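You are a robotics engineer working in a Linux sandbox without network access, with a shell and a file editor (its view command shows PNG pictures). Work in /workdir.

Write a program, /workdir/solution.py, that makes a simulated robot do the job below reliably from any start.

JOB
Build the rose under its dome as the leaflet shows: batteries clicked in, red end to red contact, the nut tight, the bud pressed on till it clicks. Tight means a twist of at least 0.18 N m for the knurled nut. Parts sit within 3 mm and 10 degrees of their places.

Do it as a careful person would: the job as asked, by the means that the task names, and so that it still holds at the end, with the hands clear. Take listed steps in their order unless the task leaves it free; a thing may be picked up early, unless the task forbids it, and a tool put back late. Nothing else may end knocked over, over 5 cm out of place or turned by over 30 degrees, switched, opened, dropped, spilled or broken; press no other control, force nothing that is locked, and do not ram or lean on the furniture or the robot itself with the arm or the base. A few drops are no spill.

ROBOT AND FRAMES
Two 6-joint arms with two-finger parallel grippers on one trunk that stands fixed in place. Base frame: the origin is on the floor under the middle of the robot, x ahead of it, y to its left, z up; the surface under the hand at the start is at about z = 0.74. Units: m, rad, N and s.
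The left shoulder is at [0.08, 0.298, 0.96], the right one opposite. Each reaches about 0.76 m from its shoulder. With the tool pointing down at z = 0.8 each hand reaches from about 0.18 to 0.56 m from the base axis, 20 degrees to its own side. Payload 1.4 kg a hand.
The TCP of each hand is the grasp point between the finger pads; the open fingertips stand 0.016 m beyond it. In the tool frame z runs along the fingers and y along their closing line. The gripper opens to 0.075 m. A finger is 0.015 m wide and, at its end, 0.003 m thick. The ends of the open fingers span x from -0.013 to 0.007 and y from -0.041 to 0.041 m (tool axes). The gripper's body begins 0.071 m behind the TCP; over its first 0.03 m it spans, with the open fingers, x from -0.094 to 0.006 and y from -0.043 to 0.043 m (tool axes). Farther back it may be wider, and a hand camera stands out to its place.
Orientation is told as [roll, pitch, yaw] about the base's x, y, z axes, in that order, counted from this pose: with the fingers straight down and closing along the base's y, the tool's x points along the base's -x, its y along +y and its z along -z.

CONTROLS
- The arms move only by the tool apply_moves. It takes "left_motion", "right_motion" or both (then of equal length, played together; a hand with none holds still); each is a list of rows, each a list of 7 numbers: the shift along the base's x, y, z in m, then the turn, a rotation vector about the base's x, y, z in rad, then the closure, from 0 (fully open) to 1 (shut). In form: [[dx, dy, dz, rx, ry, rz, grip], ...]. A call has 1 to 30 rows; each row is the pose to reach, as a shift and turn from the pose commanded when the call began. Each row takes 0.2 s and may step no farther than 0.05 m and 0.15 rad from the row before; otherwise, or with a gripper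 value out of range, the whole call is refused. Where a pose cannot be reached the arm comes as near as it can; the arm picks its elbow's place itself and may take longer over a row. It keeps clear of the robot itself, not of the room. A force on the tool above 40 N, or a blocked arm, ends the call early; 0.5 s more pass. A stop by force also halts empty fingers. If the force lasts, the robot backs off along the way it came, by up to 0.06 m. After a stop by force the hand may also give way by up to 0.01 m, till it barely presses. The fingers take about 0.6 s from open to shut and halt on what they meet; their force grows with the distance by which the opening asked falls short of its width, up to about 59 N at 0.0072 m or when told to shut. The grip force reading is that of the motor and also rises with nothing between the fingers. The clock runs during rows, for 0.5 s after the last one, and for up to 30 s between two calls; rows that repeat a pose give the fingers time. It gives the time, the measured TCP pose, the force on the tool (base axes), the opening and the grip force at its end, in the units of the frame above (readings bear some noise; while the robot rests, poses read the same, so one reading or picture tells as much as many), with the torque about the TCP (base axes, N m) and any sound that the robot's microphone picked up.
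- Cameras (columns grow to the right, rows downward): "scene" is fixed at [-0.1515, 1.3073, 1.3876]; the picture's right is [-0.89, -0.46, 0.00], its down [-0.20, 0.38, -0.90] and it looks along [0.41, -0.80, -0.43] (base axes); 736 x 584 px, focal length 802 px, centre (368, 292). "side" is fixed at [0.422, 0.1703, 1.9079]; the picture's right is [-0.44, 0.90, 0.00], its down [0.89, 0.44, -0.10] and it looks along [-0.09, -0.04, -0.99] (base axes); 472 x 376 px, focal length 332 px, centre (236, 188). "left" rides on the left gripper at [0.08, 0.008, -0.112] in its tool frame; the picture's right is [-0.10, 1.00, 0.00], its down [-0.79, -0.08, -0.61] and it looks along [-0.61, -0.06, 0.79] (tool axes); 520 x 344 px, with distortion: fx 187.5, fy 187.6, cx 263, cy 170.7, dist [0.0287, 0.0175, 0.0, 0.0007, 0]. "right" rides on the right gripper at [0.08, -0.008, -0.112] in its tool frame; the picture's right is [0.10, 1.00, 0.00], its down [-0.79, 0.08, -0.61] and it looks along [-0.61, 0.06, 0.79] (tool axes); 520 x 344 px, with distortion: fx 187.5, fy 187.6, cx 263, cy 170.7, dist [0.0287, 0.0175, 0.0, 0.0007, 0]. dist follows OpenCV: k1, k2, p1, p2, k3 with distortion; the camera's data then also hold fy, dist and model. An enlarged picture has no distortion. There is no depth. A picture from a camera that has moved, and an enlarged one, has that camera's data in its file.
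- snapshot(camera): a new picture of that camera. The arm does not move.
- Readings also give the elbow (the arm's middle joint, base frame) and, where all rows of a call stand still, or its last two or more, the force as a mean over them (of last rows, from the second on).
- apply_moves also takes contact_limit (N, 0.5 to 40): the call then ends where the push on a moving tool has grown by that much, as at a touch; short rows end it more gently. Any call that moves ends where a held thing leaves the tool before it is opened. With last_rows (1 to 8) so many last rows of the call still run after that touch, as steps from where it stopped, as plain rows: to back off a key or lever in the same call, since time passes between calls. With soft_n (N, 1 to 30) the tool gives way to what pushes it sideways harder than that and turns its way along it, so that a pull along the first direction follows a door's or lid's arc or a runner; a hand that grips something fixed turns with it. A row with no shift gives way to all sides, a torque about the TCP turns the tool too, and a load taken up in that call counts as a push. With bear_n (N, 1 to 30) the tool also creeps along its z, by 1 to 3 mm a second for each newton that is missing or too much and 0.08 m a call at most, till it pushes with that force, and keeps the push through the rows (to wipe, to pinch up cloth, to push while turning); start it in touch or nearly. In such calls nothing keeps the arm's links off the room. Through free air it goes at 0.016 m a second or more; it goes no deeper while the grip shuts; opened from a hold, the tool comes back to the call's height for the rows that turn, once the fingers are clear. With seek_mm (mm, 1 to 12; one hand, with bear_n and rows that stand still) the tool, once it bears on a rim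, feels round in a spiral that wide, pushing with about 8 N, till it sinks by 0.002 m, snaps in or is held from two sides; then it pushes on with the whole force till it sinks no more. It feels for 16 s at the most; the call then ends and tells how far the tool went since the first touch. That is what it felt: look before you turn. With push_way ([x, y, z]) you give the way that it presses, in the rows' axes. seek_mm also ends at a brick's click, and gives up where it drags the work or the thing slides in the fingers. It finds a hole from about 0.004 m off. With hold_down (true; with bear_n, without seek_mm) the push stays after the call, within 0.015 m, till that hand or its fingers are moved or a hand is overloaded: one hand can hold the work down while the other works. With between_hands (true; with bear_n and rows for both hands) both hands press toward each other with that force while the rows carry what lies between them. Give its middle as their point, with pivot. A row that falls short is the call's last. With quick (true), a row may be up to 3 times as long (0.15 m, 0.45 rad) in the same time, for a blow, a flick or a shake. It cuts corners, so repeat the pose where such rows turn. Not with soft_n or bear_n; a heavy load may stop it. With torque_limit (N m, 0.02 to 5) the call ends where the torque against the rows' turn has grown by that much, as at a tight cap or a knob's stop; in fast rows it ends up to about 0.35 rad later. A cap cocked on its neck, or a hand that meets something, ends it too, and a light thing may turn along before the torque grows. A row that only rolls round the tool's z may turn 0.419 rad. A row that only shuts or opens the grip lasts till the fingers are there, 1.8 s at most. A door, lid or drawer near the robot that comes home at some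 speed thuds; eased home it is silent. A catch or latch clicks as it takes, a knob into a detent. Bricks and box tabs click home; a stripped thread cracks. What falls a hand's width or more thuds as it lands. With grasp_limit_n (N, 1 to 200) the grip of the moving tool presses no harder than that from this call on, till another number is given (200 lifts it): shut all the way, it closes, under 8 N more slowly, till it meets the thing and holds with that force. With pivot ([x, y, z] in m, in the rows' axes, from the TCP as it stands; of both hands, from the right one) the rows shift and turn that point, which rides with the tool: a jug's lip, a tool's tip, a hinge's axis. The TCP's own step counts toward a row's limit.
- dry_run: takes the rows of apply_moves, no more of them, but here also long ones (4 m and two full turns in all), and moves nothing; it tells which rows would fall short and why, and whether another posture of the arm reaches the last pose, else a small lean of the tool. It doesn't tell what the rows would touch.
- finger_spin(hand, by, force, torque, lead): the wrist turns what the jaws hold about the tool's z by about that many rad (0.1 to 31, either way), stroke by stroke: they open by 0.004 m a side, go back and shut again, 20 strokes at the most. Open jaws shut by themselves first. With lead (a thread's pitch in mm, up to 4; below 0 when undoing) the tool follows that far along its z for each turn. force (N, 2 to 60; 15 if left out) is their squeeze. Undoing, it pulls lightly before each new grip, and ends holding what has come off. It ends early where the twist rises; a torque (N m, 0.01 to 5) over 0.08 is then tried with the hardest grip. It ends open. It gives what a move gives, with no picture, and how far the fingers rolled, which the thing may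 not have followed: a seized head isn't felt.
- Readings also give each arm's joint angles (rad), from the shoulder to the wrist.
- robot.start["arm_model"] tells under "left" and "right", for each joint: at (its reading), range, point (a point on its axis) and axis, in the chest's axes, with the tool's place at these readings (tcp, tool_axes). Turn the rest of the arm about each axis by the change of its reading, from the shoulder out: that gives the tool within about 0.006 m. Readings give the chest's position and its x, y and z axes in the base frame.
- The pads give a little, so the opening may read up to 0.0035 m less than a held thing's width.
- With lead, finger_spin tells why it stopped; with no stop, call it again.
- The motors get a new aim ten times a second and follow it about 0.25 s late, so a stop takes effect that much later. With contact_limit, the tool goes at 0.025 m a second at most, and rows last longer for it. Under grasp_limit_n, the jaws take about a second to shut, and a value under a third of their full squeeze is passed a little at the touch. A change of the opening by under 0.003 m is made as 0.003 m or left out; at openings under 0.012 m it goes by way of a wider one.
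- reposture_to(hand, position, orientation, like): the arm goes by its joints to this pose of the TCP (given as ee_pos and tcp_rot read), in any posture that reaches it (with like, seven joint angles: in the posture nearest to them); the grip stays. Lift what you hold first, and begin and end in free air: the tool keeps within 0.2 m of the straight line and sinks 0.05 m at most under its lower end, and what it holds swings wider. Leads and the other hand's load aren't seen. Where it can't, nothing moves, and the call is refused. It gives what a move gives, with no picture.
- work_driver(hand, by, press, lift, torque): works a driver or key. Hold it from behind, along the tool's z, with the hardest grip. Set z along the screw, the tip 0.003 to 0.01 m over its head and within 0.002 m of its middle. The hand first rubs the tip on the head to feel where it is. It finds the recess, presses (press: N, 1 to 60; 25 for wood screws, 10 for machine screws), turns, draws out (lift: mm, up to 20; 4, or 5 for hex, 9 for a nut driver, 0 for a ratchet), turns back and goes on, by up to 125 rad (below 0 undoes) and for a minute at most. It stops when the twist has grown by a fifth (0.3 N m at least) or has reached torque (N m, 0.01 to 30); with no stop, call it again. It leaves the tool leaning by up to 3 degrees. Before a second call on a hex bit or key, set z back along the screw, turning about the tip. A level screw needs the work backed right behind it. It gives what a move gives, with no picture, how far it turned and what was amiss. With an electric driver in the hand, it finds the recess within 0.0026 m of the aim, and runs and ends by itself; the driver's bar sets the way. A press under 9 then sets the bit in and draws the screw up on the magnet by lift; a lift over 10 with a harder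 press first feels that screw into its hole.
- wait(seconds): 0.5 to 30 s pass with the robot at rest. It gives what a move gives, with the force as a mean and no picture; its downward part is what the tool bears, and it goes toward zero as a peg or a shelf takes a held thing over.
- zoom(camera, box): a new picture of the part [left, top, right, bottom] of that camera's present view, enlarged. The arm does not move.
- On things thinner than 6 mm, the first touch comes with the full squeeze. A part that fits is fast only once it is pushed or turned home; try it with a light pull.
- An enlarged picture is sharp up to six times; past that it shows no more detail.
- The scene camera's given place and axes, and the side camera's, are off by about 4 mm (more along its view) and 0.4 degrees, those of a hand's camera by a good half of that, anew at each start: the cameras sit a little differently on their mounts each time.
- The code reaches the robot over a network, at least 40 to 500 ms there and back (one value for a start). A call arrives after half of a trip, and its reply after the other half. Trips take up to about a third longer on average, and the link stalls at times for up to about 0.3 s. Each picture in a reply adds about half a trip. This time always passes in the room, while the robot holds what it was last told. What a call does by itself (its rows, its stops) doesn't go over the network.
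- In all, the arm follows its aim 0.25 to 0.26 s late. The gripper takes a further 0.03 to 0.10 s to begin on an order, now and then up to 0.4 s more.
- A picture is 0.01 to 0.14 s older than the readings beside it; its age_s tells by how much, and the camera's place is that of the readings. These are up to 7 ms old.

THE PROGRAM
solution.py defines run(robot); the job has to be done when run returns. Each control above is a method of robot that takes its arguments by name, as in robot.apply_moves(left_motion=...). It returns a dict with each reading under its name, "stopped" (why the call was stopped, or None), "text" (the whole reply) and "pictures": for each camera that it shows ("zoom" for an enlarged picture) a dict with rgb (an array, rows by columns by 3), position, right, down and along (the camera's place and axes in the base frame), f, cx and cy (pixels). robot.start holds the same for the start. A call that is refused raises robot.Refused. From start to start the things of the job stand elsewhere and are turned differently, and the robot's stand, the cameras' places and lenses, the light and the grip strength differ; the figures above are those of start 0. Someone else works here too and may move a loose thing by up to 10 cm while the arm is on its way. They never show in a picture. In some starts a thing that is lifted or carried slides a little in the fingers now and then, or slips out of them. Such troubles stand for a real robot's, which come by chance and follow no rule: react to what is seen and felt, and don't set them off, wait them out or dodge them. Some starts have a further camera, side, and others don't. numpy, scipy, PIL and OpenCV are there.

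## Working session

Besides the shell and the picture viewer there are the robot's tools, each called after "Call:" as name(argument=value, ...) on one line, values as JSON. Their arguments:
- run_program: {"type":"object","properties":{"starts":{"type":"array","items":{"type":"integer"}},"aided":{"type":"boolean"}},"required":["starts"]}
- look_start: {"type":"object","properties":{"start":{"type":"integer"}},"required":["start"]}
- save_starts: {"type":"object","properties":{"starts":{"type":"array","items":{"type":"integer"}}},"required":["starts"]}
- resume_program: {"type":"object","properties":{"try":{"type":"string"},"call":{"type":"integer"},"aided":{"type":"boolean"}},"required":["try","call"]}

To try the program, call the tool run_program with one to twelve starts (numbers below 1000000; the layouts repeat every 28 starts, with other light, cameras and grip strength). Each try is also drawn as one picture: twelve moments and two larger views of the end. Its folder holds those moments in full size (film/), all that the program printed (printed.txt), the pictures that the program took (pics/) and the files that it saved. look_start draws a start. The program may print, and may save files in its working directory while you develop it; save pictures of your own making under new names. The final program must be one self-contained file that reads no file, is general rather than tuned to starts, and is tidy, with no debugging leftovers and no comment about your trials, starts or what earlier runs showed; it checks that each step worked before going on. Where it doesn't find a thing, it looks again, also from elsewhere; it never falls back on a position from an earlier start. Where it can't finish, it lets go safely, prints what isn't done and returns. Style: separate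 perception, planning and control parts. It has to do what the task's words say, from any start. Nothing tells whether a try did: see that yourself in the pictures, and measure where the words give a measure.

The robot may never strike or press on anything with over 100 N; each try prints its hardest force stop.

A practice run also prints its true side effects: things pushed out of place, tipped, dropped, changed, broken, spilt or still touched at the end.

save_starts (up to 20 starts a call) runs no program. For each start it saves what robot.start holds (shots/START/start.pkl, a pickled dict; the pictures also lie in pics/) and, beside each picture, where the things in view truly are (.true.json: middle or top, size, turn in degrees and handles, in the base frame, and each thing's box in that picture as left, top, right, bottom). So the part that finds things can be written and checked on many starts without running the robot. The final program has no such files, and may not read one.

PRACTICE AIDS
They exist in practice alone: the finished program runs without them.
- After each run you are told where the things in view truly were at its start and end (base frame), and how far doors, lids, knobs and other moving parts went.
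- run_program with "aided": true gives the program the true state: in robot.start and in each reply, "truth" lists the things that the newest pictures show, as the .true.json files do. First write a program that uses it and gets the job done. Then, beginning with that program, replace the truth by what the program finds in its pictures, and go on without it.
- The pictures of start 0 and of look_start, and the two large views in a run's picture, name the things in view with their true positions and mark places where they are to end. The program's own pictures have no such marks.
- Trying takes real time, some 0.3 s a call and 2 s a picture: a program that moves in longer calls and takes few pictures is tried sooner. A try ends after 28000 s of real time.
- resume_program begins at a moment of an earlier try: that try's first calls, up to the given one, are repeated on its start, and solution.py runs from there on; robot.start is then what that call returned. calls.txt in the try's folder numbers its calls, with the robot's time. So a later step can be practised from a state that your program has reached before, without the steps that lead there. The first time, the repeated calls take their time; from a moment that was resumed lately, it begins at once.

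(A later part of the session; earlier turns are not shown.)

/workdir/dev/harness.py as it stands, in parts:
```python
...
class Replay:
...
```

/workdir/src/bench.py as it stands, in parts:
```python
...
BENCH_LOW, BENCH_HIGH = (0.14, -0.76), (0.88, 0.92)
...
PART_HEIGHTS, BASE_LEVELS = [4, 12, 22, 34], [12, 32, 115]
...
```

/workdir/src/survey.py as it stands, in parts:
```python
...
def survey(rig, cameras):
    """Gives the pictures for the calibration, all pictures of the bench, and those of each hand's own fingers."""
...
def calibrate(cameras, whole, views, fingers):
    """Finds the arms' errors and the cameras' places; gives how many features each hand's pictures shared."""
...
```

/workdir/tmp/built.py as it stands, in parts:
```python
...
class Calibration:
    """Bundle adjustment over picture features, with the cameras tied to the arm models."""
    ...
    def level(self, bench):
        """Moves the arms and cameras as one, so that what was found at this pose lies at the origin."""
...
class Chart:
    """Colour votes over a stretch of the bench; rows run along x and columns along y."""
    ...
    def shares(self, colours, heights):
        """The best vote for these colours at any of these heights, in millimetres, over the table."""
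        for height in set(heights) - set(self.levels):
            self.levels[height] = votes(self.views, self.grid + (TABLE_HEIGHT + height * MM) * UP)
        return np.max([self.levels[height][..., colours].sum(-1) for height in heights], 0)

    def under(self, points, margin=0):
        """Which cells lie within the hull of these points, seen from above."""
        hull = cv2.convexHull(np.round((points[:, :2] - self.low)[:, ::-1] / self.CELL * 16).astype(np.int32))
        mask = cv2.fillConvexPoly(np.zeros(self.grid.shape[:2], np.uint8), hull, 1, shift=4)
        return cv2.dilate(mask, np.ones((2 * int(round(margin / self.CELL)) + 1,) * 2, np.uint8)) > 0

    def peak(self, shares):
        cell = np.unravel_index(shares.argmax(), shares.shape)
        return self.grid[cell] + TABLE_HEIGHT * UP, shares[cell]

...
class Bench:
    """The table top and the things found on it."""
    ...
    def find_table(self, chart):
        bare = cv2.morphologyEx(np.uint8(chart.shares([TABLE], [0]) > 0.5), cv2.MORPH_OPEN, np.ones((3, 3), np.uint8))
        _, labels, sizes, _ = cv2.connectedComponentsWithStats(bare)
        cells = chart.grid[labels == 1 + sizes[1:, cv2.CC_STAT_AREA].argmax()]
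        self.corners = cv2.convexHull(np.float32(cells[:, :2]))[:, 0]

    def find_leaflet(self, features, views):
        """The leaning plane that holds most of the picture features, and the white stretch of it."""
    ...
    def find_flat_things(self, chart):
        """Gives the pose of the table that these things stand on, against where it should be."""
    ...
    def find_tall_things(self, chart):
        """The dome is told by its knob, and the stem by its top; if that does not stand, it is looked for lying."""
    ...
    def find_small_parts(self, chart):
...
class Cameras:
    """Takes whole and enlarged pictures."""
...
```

```bash
cd /workdir; cat src/spotting.py src/bench.py
```

```text
from functools import lru_cache
import cv2
import numpy as np
from geometry import *
from meshes import *
from shapes import *
from views import *
from fitting import *

# ----------------------------------------------------------------------------
# Finding a part without knowing its pose: colour votes, then silhouettes, then edges.
# ----------------------------------------------------------------------------
TURNS = 20


def votes(views, points):
    """For each point, the share of the views that see each colour there."""
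    flat = points.reshape(-1, 3)
    totals, weights = np.zeros((len(flat), TABLE + 1), np.float32), np.zeros(len(flat), np.float32)
    for view in views:
        local = apply(inverse(view.pose), flat)
        pixels = view.pixels(local)
        seen = np.flatnonzero(view.inside(pixels) & (local[:, 2] > 0.05))
        columns, rows = np.round(pixels[seen]).astype(int).T
        sharpness = np.minimum(view.focal * MM / np.linalg.norm(local[seen], axis=1), 1)
        weight = sharpness ** 2 * ~view.hidden[rows, columns]
        totals[seen] += view.palette(view.pyramid[0][rows, columns]) * weight[:, None]
        weights[seen] += weight
    return (totals / (weights[:, None] + 0.3)).reshape(*points.shape[:-1], -1)


class Chart:
    """Colour votes over a stretch of the bench; rows run along x and columns along y."""

    CELL = 4 * MM

    def __init__(self, views, low, high):
        self.views, self.low, self.levels = views, np.array(low), {}
        self.grid = np.stack(np.meshgrid(*[np.arange(a, b, self.CELL) for a, b in zip(low, high)], [0], indexing="ij"),
                             -1)[:, :, 0]

    def shares(self, colours, heights):
        """The best vote for these colours at any of these heights, in millimetres, over the table."""
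        for height in set(heights) - set(self.levels):
            self.levels[height] = votes(self.views, self.grid + (TABLE_HEIGHT + height * MM) * UP)
        return np.max([self.levels[height][..., colours].sum(-1) for height in heights], 0)

    def under(self, points, margin=0):
        """Which cells lie within the hull of these points, seen from above."""
        hull = cv2.convexHull(np.round((points[:, :2] - self.low)[:, ::-1] / self.CELL * 16).astype(np.int32))
        mask = cv2.fillConvexPoly(np.zeros(self.grid.shape[:2], np.uint8), hull, 1, shift=4)
        return cv2.dilate(mask, np.ones((2 * int(round(margin / self.CELL)) + 1,) * 2, np.uint8)) > 0

    def peak(self, shares):
        cell = np.unravel_index(shares.argmax(), shares.shape)
        return self.grid[cell] + TABLE_HEIGHT * UP, shares[cell]

    def footprint(self, kind, shares, yaws):
        """The place and yaw at which the footprint of this kind, at rest, best fits these votes, and how well."""
        size = int(kind.mesh.radius / self.CELL) + 6
        frame_chart = Chart([], [-size * self.CELL] * 2, [(size + 0.5) * self.CELL] * 2)
        found = []
        for yaw in yaws:
            points = apply(turn(UP, yaw) @ kind.rests[0] @ pose(-kind.mesh.middle * (kind is STEM)), kind.mesh.points)
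            inside = frame_chart.under(points)
            ring = frame_chart.under(points, 12 * MM) & ~inside
            kernel = np.float32(inside / inside.sum() - ring / ring.sum())
            spot, score = self.peak(cv2.filter2D(shares, -1, kernel, borderType=cv2.BORDER_CONSTANT))
            found.append((pose(spot) @ turn(UP, yaw), score))
        return max(found, key=lambda entry: entry[1])

    def likeliest(self, kind, shares):
        """Where these votes put the middle of a part, and how surely."""
        if kind not in (STEM, COVER):
            return self.peak(cv2.GaussianBlur(shares, (0, 0), 1))
        transform, score = self.footprint(kind, shares, np.arange(0, 180, 5 if kind is STEM else 180) * DEG)
        return transform[:3, 3], 2 * score


def meets(view, points, scenery, depth=15 * MM):
    """Which points have some of the scenery this far or more before them, and the colour met on each line of sight."""
    back = inverse(view.pose)
    local = apply(back, points)
    nearness, colours = first_hits([(mesh, back @ placed) for mesh, placed in scenery], local / local[:, 2:])
    return nearness * (local[:, 2] - depth) > 1, colours


def best_views(views, spot, radius, count, scenery=()):
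    """Sharp, clear views of a spot from differing sides."""
    marks = spot + radius * np.array([X_AXIS, -X_AXIS, Y_AXIS, -Y_AXIS, UP / 2, UP * 0]) * 0.7
    ways = np.array([view.pose[:3, 3] - spot for view in views])
    worth = np.zeros(len(views))
    for index, view in enumerate(views):
        clear = view.shows(marks)
        if clear.any():
            clear &= ~meets(view, marks, scenery)[0]
            worth[index] = min(view.focal * MM / np.linalg.norm(ways[index]), 2) * clear.mean() ** 3
    ways = unit(ways)
    worth *= np.clip(ways[:, 2] * 2, 0.3, 1)
    chosen = []
    while len(chosen) < count and worth.max() > 0.05:
        chosen.append(worth.argmax())
        worth *= 1 - np.exp((ways @ ways[chosen[-1]] - 1) / 0.1)
    return [views[index] for index in chosen]


@lru_cache
def attitudes(kind):
    """The kind's mesh in every way that it may lie, with its middle at the origin."""
    if kind.symmetry == 1:
        tilts = [(np.arccos(1 - (2 * k + 1) / 90) / DEG, 137.5 * k) for k in range(90)]
    else:
        tilts = [(pitch, 0) for pitch in range(0, 181, 15)]
    matrices = [rest[:3, :3] for rest in kind.rests] + [(at(pitch=pitch) @ at(yaw=spin))[:3, :3] for pitch, spin in tilts]
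    return np.array([at(yaw=yaw) @ pose(matrix=matrix) @ pose(-kind.mesh.middle)
                     for matrix in matrices for yaw in np.arange(TURNS) * 360 / TURNS])


class Patch:
    """What a view shows round a spot, seen square on, with known things left out."""

    def __init__(self, view, spot, cell, half, colours, scenery):
        eye = view.pose[:3, 3]
        self.spot, self.cell, self.half, self.distance = spot, cell, half, np.linalg.norm(spot - eye)
        self.axes = frame(spot - eye, view.pose[:3, 1])
        side = 2 * half + 1
        steps = np.linspace(-half - 0.25, half + 0.25, 2 * side) * cell
        grid = spot + steps[:, None, None] * self.axes[:, 0] + steps[None, :, None] * self.axes[:, 1]
        chances = view.palette(view.sample(view.project(grid), cell / 2 * view.focal / self.distance))[..., colours]
        self.chances = chances.reshape(side, 2, side, 2, -1).mean((1, 3))
        blocked, met = meets(view, grid[::4, ::4].reshape(-1, 3), scenery)
        blocked = (blocked | np.isin(met, colours)).reshape(half + 1, half + 1).repeat(2, 0).repeat(2, 1)
        self.open = view.shows(grid[::2, ::2]) & ~blocked[:side, :side]

    def cells(self, offsets):
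        """The cells, from the middle one, of points at these offsets from the spot."""
        local = offsets @ self.axes.astype(np.float32)
        return np.rint(local[..., :2] / (self.cell * (1 + local[..., 2:] / self.distance))).astype(np.int32)

    def gains(self, clouds, channels, shifts, size):
        """How much colour each cloud of points explains at each shift, less what it claims wrongly."""
        side, count = 2 * size + 1, self.chances.shape[2]
        cells = np.clip(self.cells(clouds) + size, 0, side - 1)
        masks = np.zeros((len(clouds), count, side, side), np.float32)
        masks[np.arange(len(clouds))[:, None], channels, cells[..., 0], cells[..., 1]] = 1
        corners, which = np.unique(np.clip(self.cells(shifts) + self.half - size, 0, 2 * (self.half - size)),
                                   axis=0, return_inverse=True)
        evidence = np.float32((self.chances - 0.3) * self.open[..., None])
        windows = np.lib.stride_tricks.sliding_window_view(evidence, (side, side), (0, 1))[corners[:, 0], corners[:, 1]]
        return (masks.reshape(len(clouds), -1) @ windows.reshape(len(corners), -1).T)[:, which.ravel()]


def surroundings(scenery, spot, radius):
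    """Points on the scenery's surface near a spot."""
    points = np.vstack([np.zeros((0, 3))] + [apply(placed, mesh.scatter(4 * MM)[0]) for mesh, placed in scenery])
    return points[np.linalg.norm(points - spot, axis=1) < radius]


def hovering(kind, transform, scenery):
    """How far a part at this pose would hang in the air or sink into the table."""
    points = apply(transform, kind.mesh.scatter(4 * MM)[0])
    ground = surroundings(scenery, points.mean(0), kind.mesh.radius + 0.02)
    gap = np.linalg.norm(points[:, None] - ground, axis=2).min(initial=1) - 1.5 * MM
    lowest = points[:, 2].min() - TABLE_HEIGHT
    return max(min(lowest, gap), -lowest)


def grounded(kind, transform):
    """The pose raised out of the table if it sinks in."""
    return shifted(transform, UP * max(0, TABLE_HEIGHT - apply(transform, kind.mesh.points)[:, 2].min()))


def silhouette_gains(kind, lying, centre, shifts, views, scenery):
    """How well the views' colours bear out each attitude with its middle at each shift from the centre."""
    mesh = kind.mesh
    cell = max(1.4 * MM, mesh.radius / 16)
    points, faces = mesh.scatter(cell * 0.9)
    colours, channels = np.unique(mesh.colours[faces], return_inverse=True)
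    clouds, size = apply(lying, points).astype(np.float32), int(mesh.radius / cell) + 1
    half = size + int(np.linalg.norm(shifts, axis=1).max() / cell)
    return sum(Patch(view, centre, cell, half, colours, scenery).gains(clouds, channels, shifts, size) for view in views)


def ranked_poses(kind, lying, places, gains, least_turn):
    """The attitudes that differ by this angle or more, each at its best place, the best first."""
    best, places = gains.max(1), places[gains.argmax(1)]
    floor = max(0.7 * best.max(), 0)
    while best.max() > floor:
        index = best.argmax()
        yield shifted(lying[index], places[index])
        apart = turn_angles(lying, lying[index]) if kind.symmetry == 1 else np.arccos(
            np.clip(lying[:, :3, 2] @ lying[index, :3, 2], -1, 1))
        best[apart < least_turn] = -np.inf


def likely_poses(kind, spot, views, scenery):
    """The poses at rest on a level top near this spot whose silhouettes suit the views, the best first."""
    lying = attitudes(kind)
    heights = -apply(lying, kind.mesh.points)[..., 2].min(1)
    centre = spot + heights.mean() * UP
    sideways = np.arange(-21, 22, 3) * MM
    levels = np.arange(heights.min() - MM, heights.max() + 19 * MM, 3 * MM)
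    shifts = np.stack(np.meshgrid(sideways, sideways, levels - heights.mean()), -1).reshape(-1, 3)
    gains = silhouette_gains(kind, lying, centre, shifts, views, scenery)
    lift = shifts[:, 2] + heights.mean() - heights[:, None]
    ground = surroundings(scenery, centre, 0.05)
    near = np.linalg.norm((centre + shifts)[:, None, :2] - ground[:, :2], axis=2) < 0.4 * kind.mesh.radius
    props = (near * (ground[:, 2] - spot[2])).max(1, initial=0)
    gains[(lift < -3 * MM) | (lift > props + 3 * MM)] = -np.inf
    gains[:len(kind.rests) * TURNS] *= 1.08
    return ranked_poses(kind, lying, centre + shifts, gains, 25 * DEG)


def ball_grid(count):
    """The points of a cubic grid within the unit ball, so many steps from the middle to the rim."""
    points = np.stack(np.meshgrid(*[np.linspace(-1, 1, 2 * count + 1)] * 3), -1).reshape(-1, 3)
    return points[np.linalg.norm(points, axis=1) < 1.01]


def nearby_poses(kind, transform, views, scenery):
    """The poses near this one whose silhouettes suit the views, the best first."""
    turns, shifts = ball_grid(4), ball_grid(8)
    turns = turns if kind.symmetry else turns[turns[:, 2] == 0]
    lying = np.array([pose(matrix=transform[:3, :3] @ rotation(44 * DEG * way)) @ pose(-kind.mesh.middle) for way in turns])
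    centre = apply(transform, kind.mesh.middle)
    gains = silhouette_gains(kind, lying, centre, 16 * MM * shifts, views, scenery)
    gains *= 1 - 0.05 * ((turns ** 2).sum(1)[:, None] + (shifts ** 2).sum(1))
    return ranked_poses(kind, lying, centre + 16 * MM * shifts, gains, 14 * DEG)


def free_link(kind, transform, shift, angle):
    """A link for a loose part that turns about the part's middle; a round part gets no spin."""
    about = adjoint(pose(kind.mesh.middle))
    return Link(transform, about @ spread(shift, [angle, angle, angle if kind.symmetry else 1e-4]) @ about.T)


def fit_part(kind, transform, views, scenery, reaches=(4 * MM, 2.5 * MM, 1.5 * MM)):
    """The pose that fits the pictures' edges, and the share of the outline that does."""
    link = free_link(kind, transform, 6 * MM, 15 * DEG)
    links = [link]
    fit = Fit([(view, kind.mesh, links) for view in views], lambda view: scenery + view.robot).solve(reaches)
    return link.pose, fit.agreement(link)[0]


def spun_to_marks(kind, transform, views):
    """The pose turned about its axis so that its marks of other colours lie where the views show them."""
    points, faces = kind.mesh.scatter(2 * MM)
    colours = kind.mesh.colours[faces]
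    marked = (colours != kind.colour) & (kind.mesh.normals[faces, 2] > -0.5)
    poses = np.array([transform @ turn(UP, spin) for spin in np.arange(0, 2 * np.pi / kind.symmetry, 3 * DEG)])
    shares = votes(views, apply(poses, points[marked]))
    return poses[sum(shares[:, colours[marked] == colour, colour].mean(1) for colour in set(colours[marked])).argmax()]
import itertools
import cv2
import numpy as np
from geometry import *
from shapes import *
from fitting import *
from spotting import *

# ----------------------------------------------------------------------------
# What lies where on the bench.
# ----------------------------------------------------------------------------
BENCH_LOW, BENCH_HIGH = (0.14, -0.76), (0.88, 0.92)
ROUND, SLIGHT, ANY = [0], np.arange(-45, 46, 3) * DEG, np.arange(0, 180, 5) * DEG
# kind, its colours, the height at which they are looked for, the yaws to try
FLAT_THINGS = [(BASE, [BROWN, DARK, BRASS], 22, ROUND), (COVER, [OLIVE], 4, ROUND), (TRAY, [RED], 12, ANY),
               (NEAR_BOARD, [WOOD], 12, SLIGHT), (FAR_BOARD, [WOOD], 12, SLIGHT), (CRADLE, [WOOD], 12, ANY)]
SMALL_PARTS = {RED: [BATTERY, PETAL, LARGE_RING, SMALL_RING], GREEN: [LEAF, CALYX], PINK: [BUD], BRASS: [NUT]}
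PART_HEIGHTS, BASE_LEVELS = [4, 12, 22, 34], [12, 32, 115]
UPRIGHT = [kind for kind, *_ in FLAT_THINGS] + [DOME]
SURE = 0.66


class Thing:
    """Something on the bench, in a hand or on another thing; agreement is how well pictures bore its outline out.

    A part that is built in has a place: where it belongs in the base's frame, and may have been heard to click.
    The failures are the tool poses at which picking it up has not worked; the stages are the poses in which it was set down.
    """

    place, clicked, failures, stages = np.eye(4), False, (), ()

    def __init__(self, kind, transform, agreement=1.0):
        self.kind, self.holder, self.local, self.agreement = kind, None, transform, agreement

    @property
    def pose(self):
        return self.local if self.holder is None else self.holder.pose @ self.local

    @pose.setter
    def pose(self, transform):
        self.local = transform if self.holder is None else inverse(self.holder.pose) @ transform

    def put_on(self, holder, transform):
        self.holder = holder
        self.pose = transform

    @property
    def shape(self):
        return self.kind.mesh, self.pose

    @property
    def points(self):
        return apply(self.pose, self.kind.mesh.points)

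    @property
    def middle(self):
        return apply(self.pose, self.kind.mesh.middle)

    @property
    def top(self):
        points = self.points
        return points[points[:, 2] > points[:, 2].max() - 2 * MM].mean(0) * (1, 1, 0) + points[:, 2].max() * UP


def least_agreement(kind):
    return 0.22 if kind is DOME else 0.42


def upright_link(transform):
    return Link(transform, spread([10 * MM, 10 * MM, 0.2 * MM], [1e-3, 1e-3, 10 * DEG]))


class Bench:
    """The table top and the things found on it."""

    def __init__(self):
        self.things, self.corners = [], None

    def of(self, kind):
        return [thing for thing in self.things if thing.kind is kind]

    def lacks(self, kind):
        return len(self.of(kind)) < kind.count

    def scenery(self, spot, *without):
        """The shapes that may hide, or show behind, something at this spot."""
        return [thing.shape for thing in self.things if thing not in without
                and np.linalg.norm(thing.middle - spot) < thing.kind.mesh.radius + 0.15]

    def free_cells(self, chart, kinds):
        """The cells over the table that nothing of these kinds covers."""
        free = chart.under(self.corners)
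        for thing in self.things:
            if thing.kind in kinds and thing.holder is None:
                free &= ~chart.under(thing.points, 16 * MM if thing.kind is TRAY else 4 * MM)
        return free

    def find_table(self, chart):
        bare = cv2.morphologyEx(np.uint8(chart.shares([TABLE], [0]) > 0.5), cv2.MORPH_OPEN, np.ones((3, 3), np.uint8))
        _, labels, sizes, _ = cv2.connectedComponentsWithStats(bare)
        cells = chart.grid[labels == 1 + sizes[1:, cv2.CC_STAT_AREA].argmax()]
        self.corners = cv2.convexHull(np.float32(cells[:, :2]))[:, 0]

    def find_leaflet(self, features, views):
        """The leaning plane that holds most of the picture features, and the white stretch of it."""
        features = features[(features[:, 2] > TABLE_HEIGHT + 0.03) & (abs(features[:, 1]) < 0.65)]
        planes = np.array([at(yaw=yaw, pitch=30) for yaw in range(-60, 61)])
        depths = planes[:, :3, 0] @ (features - TABLE_HEIGHT * UP).T
        counts = (abs(depths[:, :, None] - depths[:, None]) < 4 * MM).sum(2)
        if counts.max(initial=0) >= 10:
            index, point = np.unravel_index(counts.argmax(), counts.shape)
            heading = at(yaw=index - 60)
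            edge = pose(TABLE_HEIGHT * UP) @ heading @ pose([depths[index, point] / np.cos(30 * DEG), 0, 0])
            along = np.arange(-1, 1, 5 * MM)
            sheet_points = np.stack(np.meshgrid([0], along, np.arange(0.01, 0.29, 0.01)), -1)[:, 0]
            white = votes(views, apply(edge @ at(pitch=30), sheet_points))[..., WHITE].mean(1)
            middle = along[np.convolve(white, np.ones(86), "same").argmax()]
            self.things.append(Thing(LEAFLET, edge @ pose([0, middle, 0])))

    def find_flat_things(self, chart):
        """Gives the pose of the table that these things stand on, against where it should be."""
        found = []
        for kind, colours, height, yaws in FLAT_THINGS:
            if self.lacks(kind):
                colours = colours + [cover.kind.colour for cover in self.of(COVER) if kind is BASE and cover.holder]
                shares = chart.shares(colours, [height]) * self.free_cells(chart, [thing.kind for thing in self.things])
                transform, score = chart.footprint(kind, shares, yaws)
                if score > 0.3:
                    found.append(Thing(kind, transform))
                    self.things.append(found[-1])
        if not found:
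            return np.eye(4)
        boards = self.of(NEAR_BOARD) + self.of(FAR_BOARD)
        for board, transform in zip(boards, sorted((board.pose for board in boards), key=lambda pose: pose[0, 3])):
            board.pose = transform
        centre = pose([0.45, 0, TABLE_HEIGHT])
        table = Link(centre, spread([1e-5, 1e-5, 5 * MM], [0.01, 0.01, 1e-5]))
        chains = {thing: [table, upright_link(inverse(centre) @ thing.pose)] for thing in found}
        Fit([(view, thing.kind.mesh, links) for thing, links in chains.items()
             for view in best_views(chart.views, thing.middle, thing.kind.mesh.radius / 2, 7)],
            lambda view: view.robot).solve([9 * MM, 5 * MM, 2.5 * MM, 1.5 * MM])
        for thing, links in chains.items():
            thing.pose = centre @ links[1].pose
        return table.pose @ inverse(centre)

    def find_tall_things(self, chart):
        """The dome is told by its knob, and the stem by its top; if that does not stand, it is looked for lying."""
        for kind, heights, foot in ((DOME, [174], 0), (STEM, [60, 90], 3)):
            if self.lacks(kind):
                shares = np.mean([chart.shares([kind.colour], [height]) for height in heights], 0)
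                spot, share = chart.peak(cv2.GaussianBlur(shares, (0, 0), 0.7) * self.free_cells(chart, [LEAFLET, BASE, COVER]))
                top = spot + heights[-1] * MM * UP
                views = best_views(chart.views, top, 0.03, 7)
                links = [upright_link(pose(spot + foot * MM * UP))]
                fit = Fit([(view, kind.mesh, links) for view in views], lambda view: self.scenery(spot) + view.robot)
                if share > 0.2 and fit.solve([5 * MM, 2.5 * MM, 1.5 * MM]).agreement(links[0])[0] > least_agreement(kind):
                    self.things.append(Thing(kind, links[0].pose))
        if self.lacks(STEM):
            free = self.free_cells(chart, [LEAFLET, BASE, LEAF, CALYX])
            spot, share = chart.likeliest(STEM, chart.shares([GREEN], PART_HEIGHTS) * free)
            self.things += filter(None, [share > 0.3 and self.identify(spot, [STEM], chart.views)])

    def identify(self, spot, kinds, views):
        """The thing of one of these kinds that suits this spot best, or None."""
        scenery = self.scenery(spot)
        views = best_views(views, spot + 15 * MM * UP, 0.04, 6, scenery)
        guesses = {kind: likely_poses(kind, spot, views, scenery) for kind in kinds if len(views) >= 2}
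        tried = []
        for count in (3, 10):
            for kind, poses in guesses.items():
                for guess in itertools.islice(poses, count):
                    transform, agreement = fit_part(kind, guess, views, scenery)
                    agreement -= 40 * max(0, hovering(kind, transform, scenery) - 2.5 * MM)
                    agreement -= 0.04 * min(kind.unrest(transform), 2.5)
                    tried.append(Thing(kind, grounded(kind, transform), agreement))
            tried.sort(key=lambda thing: -thing.agreement)
            if not tried or tried[0].agreement > SURE:
                break
            guesses = {thing.kind: guesses[thing.kind] for thing in tried[:5]}
        tried and print(spot[:2], [(t.kind.name, round(float(t.agreement), 2)) for t in tried[:5]])  # dev
        return tried[0] if tried and tried[0].agreement > 0.42 else None

    def drop_unseen(self, views, low, high, lost):
        """Fits the loose things on a stretch of the bench again, and strikes off those that the views speak against.

        The lost thing goes too, unless they show it.
        """
        for thing in [thing for thing in self.things if thing.holder is None and thing.kind is not LEAFLET
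                      and ((thing.middle[:2] > low) & (thing.middle[:2] < high)).all()]:
            scenery = self.scenery(thing.middle, thing)
            shown = best_views(views, thing.middle, min(thing.kind.mesh.radius, 0.04), 6, scenery)
            if len(shown) >= 2:
                links = [upright_link(thing.pose) if thing.kind in UPRIGHT else free_link(thing.kind, thing.pose, 3 * MM, 8 * DEG)]
                fit = Fit([(view, thing.kind.mesh, links) for view in shown], lambda view: scenery + view.robot)
                agreement = fit.solve([4 * MM, 2.5 * MM, 1.5 * MM]).agreement(links[0])[0]
                print("refit", thing.kind.name, round(agreement, 2))  # dev
                if agreement > least_agreement(thing.kind):
                    thing.pose = links[0].pose
                    continue
            if len(shown) >= 2 or thing is lost:
                self.things.remove(thing)

    def find_small_parts(self, chart):
        for colour, kinds in SMALL_PARTS.items():
            shares = cv2.GaussianBlur(chart.shares([colour], PART_HEIGHTS), (0, 0), 1)
            untried = np.ones(shares.shape, bool)
            while any(map(self.lacks, kinds)):
                rest = shares * self.free_cells(chart, [LEAFLET, BASE, COVER, TRAY, STEM, *kinds])
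                spot, share = chart.peak(rest * untried * (cv2.blur(rest, (3, 3)) > 0.75 * rest))
                if share < 0.3:
                    break
                untried &= ~chart.under(spot[None], 16 * MM)
                thing = self.identify(spot, list(filter(self.lacks, kinds)), chart.views)
                self.things += [thing] if thing else []
            for doubtful in [thing for thing in self.things if thing.kind in kinds and thing.agreement < SURE]:
                self.things.remove(doubtful)
                spot = np.r_[doubtful.middle[:2], TABLE_HEIGHT]
                self.things.append(self.identify(spot, list(filter(self.lacks, kinds)), chart.views) or doubtful)

    def find_on_base(self, kind, chart):
        """Looks for a part that has fallen into the base, onto it or into the flower."""
        built, found = [thing for thing in self.things if thing.holder in self.things], []
        for level in BASE_LEVELS:
            shares = chart.shares([kind.colour], [level + height for height in PART_HEIGHTS[:3]])
            shares *= chart.under(self.of(BASE)[0].points, 0.03)
            for thing in built:
                if thing.kind.colour == kind.colour and abs(thing.middle[2] - TABLE_HEIGHT - level * MM) < 0.03:
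                    shares[chart.under(thing.points)] *= 0.6
            for _ in range(3):
                spot, share = chart.likeliest(kind, shares)
                shares[chart.under(spot[None], 20 * MM)] = 0
                found += filter(None, [share > 0.3 and self.identify(spot + level * MM * UP, [kind], chart.views)])
        found = [thing for thing in found if all(np.linalg.norm(thing.middle - other.middle) > 6 * MM for other in self.of(kind))]
        self.things += sorted(found, key=lambda thing: thing.agreement)[-1:]
```

View /workdir/runs/036_start47/film.png

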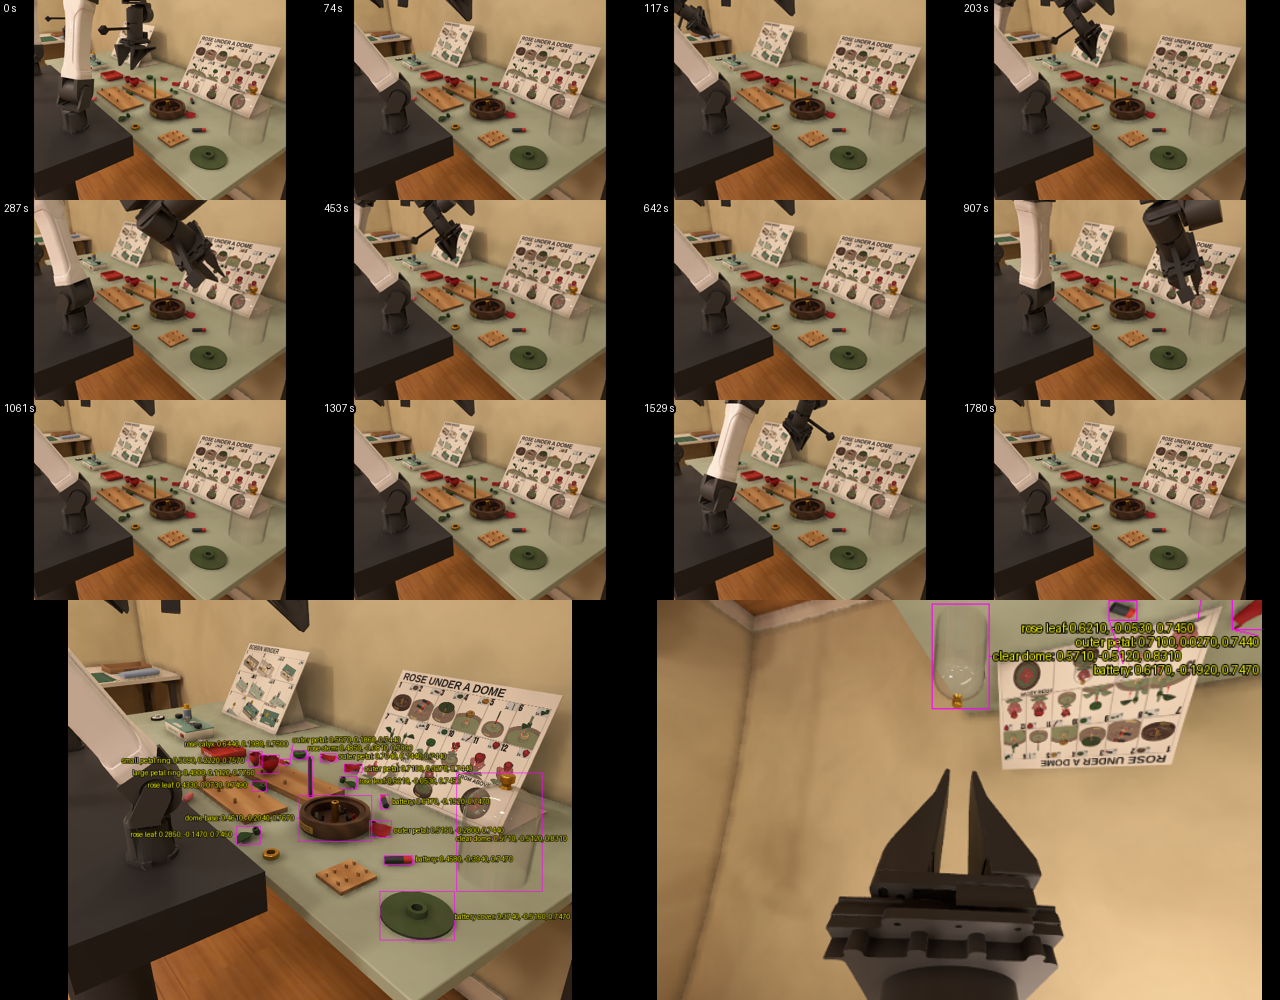

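```bash
cd /workdir; head -60 runs/036_start47/notes.txt | cut -c1-200; cat dev/sweep.sh; cat dev/harness.py | head -90
```

```text
[117] on base? battery 0.72 [ 460.2 -389.8 747.2]
[199] refit base 0.68
[199] refit cover 0.86
[199] refit tray 0.75
[199] refit near board 0.82
[199] refit far board 0.8
[199] refit cradle 0.79
[199] refit dome 0.65
[199] refit stem 0.83
[199] refit large ring 0.84
[199] refit small ring 0.82
[199] refit petal 0.74
[199] refit petal 0.87
[199] refit petal 0.88
[199] refit petal 0.87
[199] refit battery 0.68
[199] refit calyx 0.81
[199] refit leaf 0.83
[199] refit leaf 0.77
[199] refit leaf 0.8
[199] refit bud 0.78
[199] refit nut 0.71
[199] [0.524 0.14 ] [('battery', 0.12)]
[199] [0.52 0.092] [('battery', 0.18)]
[215] on base? battery 0.72 [ 461.5 -388.8 746.3]
[297] refit cover 0.83
[297] refit tray 0.71
[297] refit near board 0.83
[297] refit far board 0.79
[297] refit cradle 0.76
[297] refit dome 0.75
[297] refit stem 0.77
[297] refit large ring 0.81
[297] refit small ring 0.77
[297] refit petal 0.83
[297] refit petal 0.85
[297] refit petal 0.85
[297] refit petal 0.75
[297] refit battery 0.6
[297] refit calyx 0.78
[297] refit leaf 0.76
[297] refit leaf 0.74
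[297] refit leaf 0.81
[297] refit bud 0.82
[297] refit nut 0.71
[297] refit base 0.62
[297] [0.524 0.14 ] [('battery', 0.17)]
[297] TROUBLE the battery is not to be found
[314] on base? battery 0.72 [ 460.3 -389.4 747.1]
[396] refit cover 0.87
[396] refit tray 0.74
[396] refit near board 0.76
[396] refit far board 0.77
[396] refit cradle 0.75
[396] refit dome 0.6
[396] refit stem 0.85
[396] refit large ring 0.83
[396] refit small ring 0.82
[396] refit petal 0.76
[396] refit petal 0.86
#!/bin/bash
cd /workdir/dev; export OMP_NUM_THREADS=1
L="${@:-$(cat runs.txt)}"
echo $L | tr ' ' '\n' | xargs -P2 -I{} sh -c 'timeout 900 python3 fake.py {} > ../tmp/fake/{}.out 2>&1'
for r in $L; do grep -v "stands under" ../tmp/fake/$r.out | grep -v 'Not done' | uniq | tail -4 | cut -c1-120; done
"""dev: record and replay"""
import sys; sys.path.insert(0,'/workdir/src')
import pickle,time,os,glob,cv2,traceback
import numpy as np
np.set_printoptions(precision=4,suppress=True,linewidth=200)
import copyreg,shapes,colours
copyreg.pickle(shapes.Kind,lambda k:k.name.upper().replace(' ','_'))
copyreg.pickle(colours.Palette,lambda p:(colours.Palette,(p.tint,)))
def strip(r): return {k:({c:{a:b for a,b in p.items() if a!='rgb'} for c,p in v.items()} if k=='pictures' else v) for k,v in r.items()}
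class Recorder:
    def __init__(s,robot,first=0):
        s.r=robot; s.start=robot.start; s.Refused=robot.Refused; s.n=first; s.t=0; s.f=open('replies.pkl','wb'); pickle.dump((first,'start',{},strip(robot.start)),s.f)
    def __getattr__(s,name):
        if name.startswith('__'): raise AttributeError(name)
        def call(**kw):
            try: r=getattr(s.r,name)(**kw)
            except s.Refused as e:
                s.n+=1; pickle.dump((s.n,name,kw,{'refused':str(e)}),s.f); s.f.flush(); raise
            s.n+=1; s.t=r.get('t',s.t); pickle.dump((s.n,name,kw,strip(r)),s.f); s.f.flush(); return r
        return call
def records(run):
    out=[]
    with open(f'{run}/replies.pkl','rb') as f:
        while True:
            try: out.append(pickle.load(f))
            except EOFError: return out
def path_of(run): return run if run.startswith('/') else sorted(glob.glob(f'/workdir/runs/{run}*'))[-1]
def picture_files(run,log):
    calls=[n for n,name,kw,r in log[1:] if r.get('pictures')]
    files=sorted((f for f in glob.glob(run+'/pics/*.png') if not os.path.basename(f).startswith('000_')),key=lambda f:int(os.path.basename(f).split('_')[0]))
    if len(files)!=len(calls): print('pictures',len(files),'calls',len(calls))
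    return dict(zip(calls[::-1],files[::-1]))
class End(BaseException): pass
class Replay:
    class Refused(Exception): pass
    def __init__(s,run,after=None):
        s.t=0; s.run=path_of(run); s.log=records(s.run); s.files=picture_files(s.run,s.log); s.i=0 if after is None else after-s.log[0][0]; s.n=s.log[s.i][0]; s.start=s.full(s.log[s.i]); s.base=s.log[0][0]
    def full(s,rec):
        n,name,kw,r=rec
        for c,p in (r.get('pictures') or {}).items():
            f=s.files.get(n,f'{s.run}/pics/000_{c}.png')
            if os.path.exists(f): r={**r,'pictures':{**r['pictures'],c:{**p,'rgb':cv2.imread(f)[:,:,::-1].copy()}}}
        return r
    def __getattr__(s,name):
        if name.startswith('__'): raise AttributeError(name)
        def call(**kw):
            s.i+=1
            if s.i>=len(s.log): raise End('end of record')
            rec=s.log[s.i]; s.n=rec[0]
            if rec[1]!=name or rec[2].get('camera')!=kw.get('camera'): raise End(f'call {rec[0]}: recorded {rec[1]} {rec[2].get("camera")}, asked {name} {kw.get("camera")}')
            if 'refused' in rec[3]: raise s.Refused(rec[3]['refused'])
            return s.full(rec)
        return call
```

```bash
cd /workdir; cat src/colours.py src/cameras.py src/views.py; cat dev/draw.py
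```

```text
import cv2
import numpy as np
from meshes import *

# ----------------------------------------------------------------------------
# Colours, told by log(R/G) and log(B/G) against the table's, and by brightness.
# ----------------------------------------------------------------------------
# colour, middle, spread
SHADES = [
    (RED, (1.45, 0.22, -0.55), (0.40, 0.28, 0.5)),
    (GREEN, (-0.42, -0.45, -0.85), (0.20, 0.28, 0.5)),
    (OLIVE, (-0.12, -0.3, -0.72), (0.035, 0.07, 0.28)),
    (PINK, (0.65, 0.27, 0.1), (0.15, 0.12, 0.35)),
    (BRASS, (0.45, -1.25, -0.5), (0.22, 0.45, 0.7)),
    (DARK, (0.08, 0.17, -1.15), (0.12, 0.17, 0.45)),
    (BROWN, (0.48, -0.08, -1.0), (0.18, 0.18, 0.5)),
    (WOOD, (0.47, -0.45, 0.1), (0.10, 0.15, 0.35)),
    (WHITE, (0.13, 0.1, 0.4), (0.07, 0.10, 0.3)),
    (TABLE, (0.0, 0.0, 0.1), (0.06, 0.08, 0.35)),
]


def shades(rgb):
    logs = np.log(rgb.astype(np.float32) + 4)
    return np.stack([logs[..., 0] - logs[..., 1], logs[..., 2] - logs[..., 1],
                     np.log((rgb.sum(-1, dtype=np.float32) + 12) / 384)], -1)


class Palette:
    """A table of each colour's chance for the pixels of one camera."""

    LEVELS = 64

    def __init__(self, tint=(0, 0)):
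        self.tint = tint
        levels = np.linspace(0, 1, self.LEVELS) ** 2 * 255
        seen = shades(np.stack(np.meshgrid(levels, levels, levels, indexing="ij"), -1).reshape(-1, 3)) - np.float32([*tint, 0])
        chances = np.zeros((len(seen), TABLE + 1), np.float32)
        for colour, middle, width in SHADES:
            off = (seen - np.float32(middle)) / np.float32(width)
            chances[:, colour] += (1 + (off * off).sum(1) / 10) ** -6.5 / np.prod(width)
        self.chances = chances / chances.sum(1, keepdims=True)

    def __call__(self, rgb):
        level = (np.sqrt(rgb * np.float32(1 / 255)) * (self.LEVELS - 1) + 0.5).astype(np.int32)
        return self.chances[(level[..., 0] * self.LEVELS + level[..., 1]) * self.LEVELS + level[..., 2]]


def table_tint(pictures):
    """The commonest shade of middling brightness in these pictures: that of the table."""
    seen = np.vstack([shades(cv2.GaussianBlur(rgb, (0, 0), 1.5)[::4, ::4]).reshape(-1, 3) for rgb in pictures])
    seen = seen[(seen[:, 2] > -0.3) & (seen[:, 2] < 0.5)]
    counts, reds, blues = np.histogram2d(seen[:, 0], seen[:, 1], [np.arange(-0.3, 0.3, 0.01), np.arange(-0.7, 0.2, 0.01)])
    red, blue = np.unravel_index(cv2.GaussianBlur(counts, (0, 0), 1).argmax(), counts.shape)
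    return reds[red] + 0.005, blues[blue] + 0.005
import numpy as np
from geometry import *
from kinematics import *
from views import *
from shapes import *

# ----------------------------------------------------------------------------
# Taking pictures.
# ----------------------------------------------------------------------------
SHARPEST_ZOOM = 6


class Cameras:
    """Takes whole and enlarged pictures."""

    def __init__(self, rig, calibration):
        self.rig, self.calibration = rig, calibration
        self.lenses = {name: View(name, picture, rig.stances()) for name, picture in rig.robot.start["pictures"].items()}
        self.fixed = [name for name in self.lenses if name not in HANDS]
        self.palettes = {}

    def balance(self, views):
        """Learns each camera's colour cast from these pictures of the bench."""
        for camera in self.lenses:
            self.palettes[camera] = Palette(table_tint([view.rgb for view in views if view.camera == camera]))
        for view in views:
            view.palette = self.palettes[view.camera]

    def take(self, camera, box=None):
        if box is None:
            picture = self.rig.call("snapshot", camera=camera)["pictures"][camera]
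        else:
            picture = self.rig.call("zoom", camera=camera, box=[float(edge) for edge in box])["pictures"]["zoom"]
        view = View(camera, picture, self.rig.stances())
        view.palette = self.palettes.get(camera)
        self.calibration.place([view])
        return view

    def lens(self, camera):
        """The camera's whole view as it stands now; only its geometry is up to date."""
        view = self.lenses[camera]
        view.stances = self.rig.stances()
        self.calibration.pin([view])
        return view

    def enlarge(self, camera, points):
        """A picture that just holds these points, or None if they are out of view."""
        lens = self.lens(camera)
        pixels = lens.project(points)
        if not lens.inside(pixels.mean(0), 4):
            return None
        low, high = np.clip([pixels.min(0), pixels.max(0)], 0, lens.size)
        span = lens.size * np.clip(((high - low) / lens.size).max() * 1.1, 1 / SHARPEST_ZOOM, 1)
        corner = np.clip((low + high - span) / 2, 0, lens.size - span)
        return self.take(camera, [*corner, *(corner + span)])

    def beyond_fingers(self, hand):
        """The upper half of a hand camera's view, enlarged."""
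        width, height = self.lenses[hand].size
        return [self.take(hand, [left, 0, left + width / 2, height / 2]) for left in (0, width / 2)]

    def tiles(self, camera, points, zoom):
        """Enlarged pictures that between them show these points."""
        lens = self.lens(camera)
        pixels = lens.project(points)
        pixels = pixels[lens.inside(pixels)]
        span, views = lens.size / zoom, []
        corners = np.stack(np.meshgrid(*np.linspace(0, lens.size - span, 16).T), -1).reshape(-1, 2)
        shown = ((pixels[:, None] >= corners) & (pixels[:, None] <= corners + span)).all(-1)
        while shown.sum(0).max(initial=0) > 0.03 * len(pixels):
            best = shown.sum(0).argmax()
            views.append(self.take(camera, [*corners[best], *(corners[best] + span)]))
            shown = shown[~shown[:, best]]
        return views
from functools import cached_property
import cv2
import numpy as np
from geometry import *
from kinematics import *
from colours import *
from robotshape import *

# ----------------------------------------------------------------------------
# Pictures, and the uncertain poses that their cameras hang on.
# ----------------------------------------------------------------------------


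class Link:
    """A pose that a fit may change, with what was believed of it before (in its own axes); rigid if no doubt is given."""

    def __init__(self, transform, covariance=None):
        self.pose = self.expected = transform
        self.covariance = self.posterior = covariance

    @classmethod
    def upright(cls, transform, covariance):
        """A link whose covariance is given in the parent's axes."""
        back = np.kron(np.eye(2), transform[:3, :3].T)
        return cls(transform, back @ covariance @ back.T)


def chained(links):
    result = np.eye(4)
    for link in links:
        result = result @ link.pose
    return result


class View:
    """A picture without distortion; stances tell how the arms stood when it was taken."""

    def __init__(self, camera, picture, stances):
        self.camera, self.stances = camera, stances
        self.rgb = np.ascontiguousarray(picture["rgb"])
        self.focal = float(picture["f"])
        self.centre = np.array([picture["cx"], picture["cy"]]) - 0.5
        self.size = np.array(self.rgb.shape[1::-1])
        if picture.get("dist") is not None:
            flat = np.array([[self.focal, 0, self.centre[0]], [0, self.focal, self.centre[1]], [0, 0, 1]])
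            lens = flat.copy()
            lens[1, 1] = picture.get("fy", self.focal)
            maps = cv2.initUndistortRectifyMap(lens, np.array(picture["dist"], float), None, flat,
                                               tuple(map(int, self.size)), cv2.CV_32FC1)
            self.rgb = cv2.remap(self.rgb, *maps, cv2.INTER_CUBIC, borderMode=cv2.BORDER_REPLICATE)
        self.given = pose(picture["position"], frame(picture["along"], picture["down"]))
        self.links = [Link(self.given)]
        self.palette = None
        self.pyramid = [cv2.GaussianBlur(self.rgb, (0, 0), 0.6)]

    @property
    def pose(self):
        return chained(self.links)

    @cached_property
    def robot(self):
        return robot_shapes(self.stances)

    @cached_property
    def hidden(self):
        return self.covered(self.robot, 3)

    def forget(self):
        """Drops what was worked out from an earlier calibration."""
        for name in ("robot", "hidden"):
            self.__dict__.pop(name, None)

    def covered(self, placed, margin=0):
        """Which pixels these meshes cover, with a margin in pixels."""
        mask, back = np.zeros(self.rgb.shape[:2], np.uint8), inverse(self.pose)
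        for mesh, transform in placed:
            local = apply(back @ transform, mesh.points)
            pixels = np.clip(self.pixels(local), -3e4, 3e4)
            beyond = np.packbits(np.hstack([pixels < 0, pixels > self.size, local[:, 2:] < 0.01]), axis=1)[:, 0]
            shown = np.bitwise_and.reduce(beyond[mesh.faces], 1) == 0
            shown &= mesh.normals @ inverse(back @ transform)[:3, 3] > mesh.offsets
            for corners in np.round(pixels[mesh.faces[shown]]).astype(np.int32):
                cv2.fillConvexPoly(mask, corners, 1)
        return cv2.dilate(mask, np.ones((2 * margin + 1,) * 2, np.uint8)) > 0

    def pixels(self, local):
        """Pixels of points given in the camera's frame."""
        return local[..., :2] * (self.focal / np.maximum(local[..., 2:], 0.01)) + self.centre

    def project(self, points):
        return self.pixels(apply(inverse(self.pose), points))

    def rays(self, pixels):
        flat = (np.asarray(pixels, float) - self.centre) / self.focal
        return unit(np.concatenate([flat, np.ones_like(flat[..., :1])], -1) @ self.pose[:3, :3].T)

    def inside(self, pixels, margin=0):
        return ((pixels >= margin) & (pixels <= self.size - 1 - margin)).all(-1)

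    def shows(self, points):
        """Which points lie in the picture, and not where the robot is."""
        local = apply(inverse(self.pose), points)
        pixels = self.pixels(local)
        columns, rows = np.moveaxis(np.clip(np.round(pixels), 0, self.size - 1).astype(int), -1, 0)
        return self.inside(pixels) & (local[..., 2] > 0.03) & ~self.hidden[rows, columns]

    def pixel_slopes(self, points):
        """How the pixels of points change with the points: (..., 2, 3)."""
        local = apply(inverse(self.pose), points)
        depth = np.maximum(local[..., 2:], 0.01)
        axes = self.pose[:3, :3].T
        return (axes[:2] - (local[..., :2] / depth)[..., None] * axes[2]) * (self.focal / depth)[..., None]

    def blurred(self, step):
        """The picture, halved so often that samples this many pixels apart do not alias, and how often."""
        level = max(0, int(np.log2(step * 1.2)))
        while len(self.pyramid) <= level:
            self.pyramid.append(cv2.pyrDown(self.pyramid[-1]))
        return self.pyramid[level], level

    def sample(self, pixels, step=1.0):
        """The colours at a grid of pixels."""
        image, level = self.blurred(step)
        spots = (pixels / 2 ** level).astype(np.float32)
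        return cv2.remap(image, spots[..., 0], spots[..., 1], cv2.INTER_LINEAR,
                         borderMode=cv2.BORDER_REPLICATE).astype(np.float32)
from harness import *
sys.path.insert(0,'/workdir')
from mont import montage
from fitting import *
def overlay(v,items,size=400,pad=0.15,focus=None,others=(),text='',draw=True):
    """items: (mesh,pose)"""
    P=v.project(np.vstack([apply(T,m.points) for m,T in items]) if focus is None else focus); lo,hi=np.maximum(P.min(0),0),np.minimum(P.max(0),v.size); c=(lo+hi)/2; h=max((hi-lo).max(),10)*(0.5+pad); k=size/2/h
    A=np.array([[k,0,size/2-k*c[0]],[0,k,size/2-k*c[1]]])
    if v.camera in HANDS: A=-A; A[:,2]+=size
    im=cv2.warpAffine(v.rgb[:,:,::-1].copy(),A,(size,size),flags=cv2.INTER_CUBIC); im=(255*(im/255.)**0.75).astype(np.uint8)
    for i,(m,T) in enumerate(items if draw else []):
        o=Outline(v,m,[Link(T)],[x for j,x in enumerate(items) if j!=i]+list(others),most=300)
        for p,sil in zip(o.pixels@A[:,:2].T+A[:,2],o.silhouette): cv2.circle(im,tuple(np.round(p*8).astype(int)),5,(255,255,0) if sil else (0,255,255),-1,cv2.LINE_AA,3)
    cv2.putText(im,text,(3,14),0,.45,(0,0,0),3); cv2.putText(im,text,(3,14),0,.45,(255,255,255),1)
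    return im
def sheet_out(ims,cols,name='a'): cv2.imwrite(f'/workdir/tmp/{name}.jpg',montage(ims,cols,None),[1,88])
```

```bash
cd /workdir/dev; export OMP_NUM_THREADS=1; cat fake.py | head -70; cat > t.py <<'E'
from devjob import *
import survey as S
def surveyed(run):
    robot=Replay(run); calibration=Calibration(); rig=Rig(robot,calibration.arms); cameras=Cameras(rig,calibration)
    whole,views,fingers=S.survey(rig,cameras)
    bench=Bench(); S.calibrate(cameras,whole,views,fingers); calibration.pin(views)
    chart=Chart(views,BENCH_LOW,BENCH_HIGH); bench.find_table(chart); calibration.level(bench.find_flat_things(chart)); calibration.pin(views)
    chart=Chart(views,BENCH_LOW,BENCH_HIGH); bench.find_leaflet(calibration.points,views); bench.find_tall_things(chart)
    return bench,chart,views
if __name__=='__main__':
    bench,chart,views=surveyed(sys.argv[1])
    ims=[]
    for c in (RED,DARK):
        sh=cv2.GaussianBlur(chart.shares([c],PART_HEIGHTS),(0,0),1); ims.append(sh)
        for p in ([.617,-.192],[.458,-.394]):
            m=chart.under(np.array([[*p,0]]),.024); print(c,p,chart.peak(sh*m))
    cv2.imwrite('../tmp/a.jpg',cv2.resize(np.vstack(ims)*255,None,fx=2.5,fy=2.5))
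    pickle.dump((bench,views),open('../tmp/sv.pkl','wb'))
    bench.find_small_parts(chart)
E
timeout 400 python3 t.py 036_start47
```

```text
"""dev: a kinematic stand-in for the robot, to find slips of the pen"""
from devjob import *
import devjob
class Fake:
    class Refused(Exception): pass
    def __init__(s,H):
        s.H=H; s.n=0; s.t=0.; s.cmd={h:a.command.copy() for h,a in H.arms.items()}; s.w={h:a.width for h,a in H.arms.items()}; s.pics=0; s.start=None
    def reply(s,**k):
        s.n+=1; r={'t':s.t,'text':'','stopped':None,**k}
        for h in HANDS:
            T=s.cmd[h]; q=CHAINS[h].solve(T); assert np.isfinite(q).all(),'unreachable'
            r.update({h+'_ee_pos':T[:3,3].tolist(),h+'_tcp_rot':Rotation.from_matrix(T[:3,:3]@TOOL_DOWN).as_euler('xyz').tolist(),h+'_joint angles':np.insert(q,2,0).tolist(),h+'_width':s.w[h],h+'_grip_force':0,h+'_force':[0,0,0],h+'_torque':[0,0,0]})
        return r
    def apply_moves(s,**kw):
        for h in HANDS:
            rows=kw.get(h+'_motion')
            if rows:
                R=np.array(rows); assert len(R)<=30 and np.isfinite(R).all(); P=np.array([nudged(s.cmd[h],r[:6]) for r in np.vstack([np.zeros(7),R])])
                k=3 if kw.get('quick') else 1
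                assert np.linalg.norm(np.diff(P[:,:3,3],axis=0),axis=1).max()<=.05*k,'step'
                if turn_angles(P[1:],P[:-1]).max()>.15*k: print('turn',turn_angles(P[1:],P[:-1]).max())
                s.cmd[h]=P[-1]; s.w[h]=(1-R[-1,6])*.075 if R[-1,6]<1 else (s.w[h] if s.H.load(h) else getattr(s,'want',0)); n=len(R)
        s.t+=.2*n+.7; return s.reply()
    def reposture_to(s,**kw): return s.reply()
    def picture(s,camera):
        s.pics+=1; s.t+=.4; return {**s.P[camera],'rgb':np.full_like(s.P[camera]['rgb'],120)}
    def snapshot(s,camera): return s.reply(pictures={camera:s.picture(camera)})
    def zoom(s,camera,box): return s.reply(pictures={'zoom':s.picture(camera)})
def fake(run,fresh=False):
    os.makedirs(f'/workdir/tmp/fake/{run}/looks',exist_ok=True); os.chdir(f'/workdir/tmp/fake/{run}'); f=f'/workdir/tmp/lay/J{run}.pkl'
    if fresh or not os.path.exists(f):
        R=Replay(run); J=Job(R); J.rig.robot=None; pickle.dump((J,R.start['pictures']),open(f,'wb'))
    J,P=pickle.load(open(f,'rb')); F=Fake(J.hands); F.P=P; J.rig.robot=F; STATE['rig']=J.rig; open('notes.txt','w')
    Look.agreement=lambda s,*t:.9; Look.misplaced=lambda s,t:False; devjob.show=lambda *a:None; devjob.save=lambda *a:None
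    import control
    if control.SAG.any(): control.FRICTION*=1e-3; control.FRICTION_BY_LOAD*=0; control.SAG*=0; control.SAG_BY_LOAD*=0; control.JOINT_STIFFNESS*=100
    import fitter; fitter.snap=lambda rig,*a:setattr(rig,'clicked',True); Screwing.run=lambda s:note('stroke',s.best_stroke()[2]/DEG+1); Scout.moved_things=lambda s:[]
    def take2(s,hand,thing,grasp): s.rig.robot.want=grasp.width; s.rig.shut(hand); return True
    Hands.take=take2
    def examine(s,views,doubts,reaches=None,guesses=None):
        class F: sightings=[]
        return Look(F,{t:Link(t.local) for t in doubts},{st:Link(st.tool) for st in s.rig.stances().values()})
    Sight.examine=examine; Sight.pictures=lambda *a:[]
    return J
if __name__=='__main__':
    for run in sys.argv[1:]:
        t=time.time(); J=fake(run); job.TRIES=2; J.run(); print(run,'%.0fs'%(time.time()-t),'robot %.0fs'%J.rig.robot.t); J.rig.robot=None; pickle.dump(J,open('stuck.pkl','wb'))
0 [0.617, -0.192] (array([ 0.628, -0.172,  0.74 ]), np.float32(0.28706074))
0 [0.458, -0.394] (array([ 0.472, -0.4  ,  0.74 ]), np.float32(0.5363272))
5 [0.617, -0.192] (array([ 0.612, -0.2  ,  0.74 ]), np.float32(0.5637087))
5 [0.458, -0.394] (array([ 0.456, -0.388,  0.74 ]), np.float32(0.6705753))[ WARN:0@13.414] global loadsave.cpp:1063 imwrite_ Unsupported depth image for selected encoder is fallbacked to CV_8U.
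```

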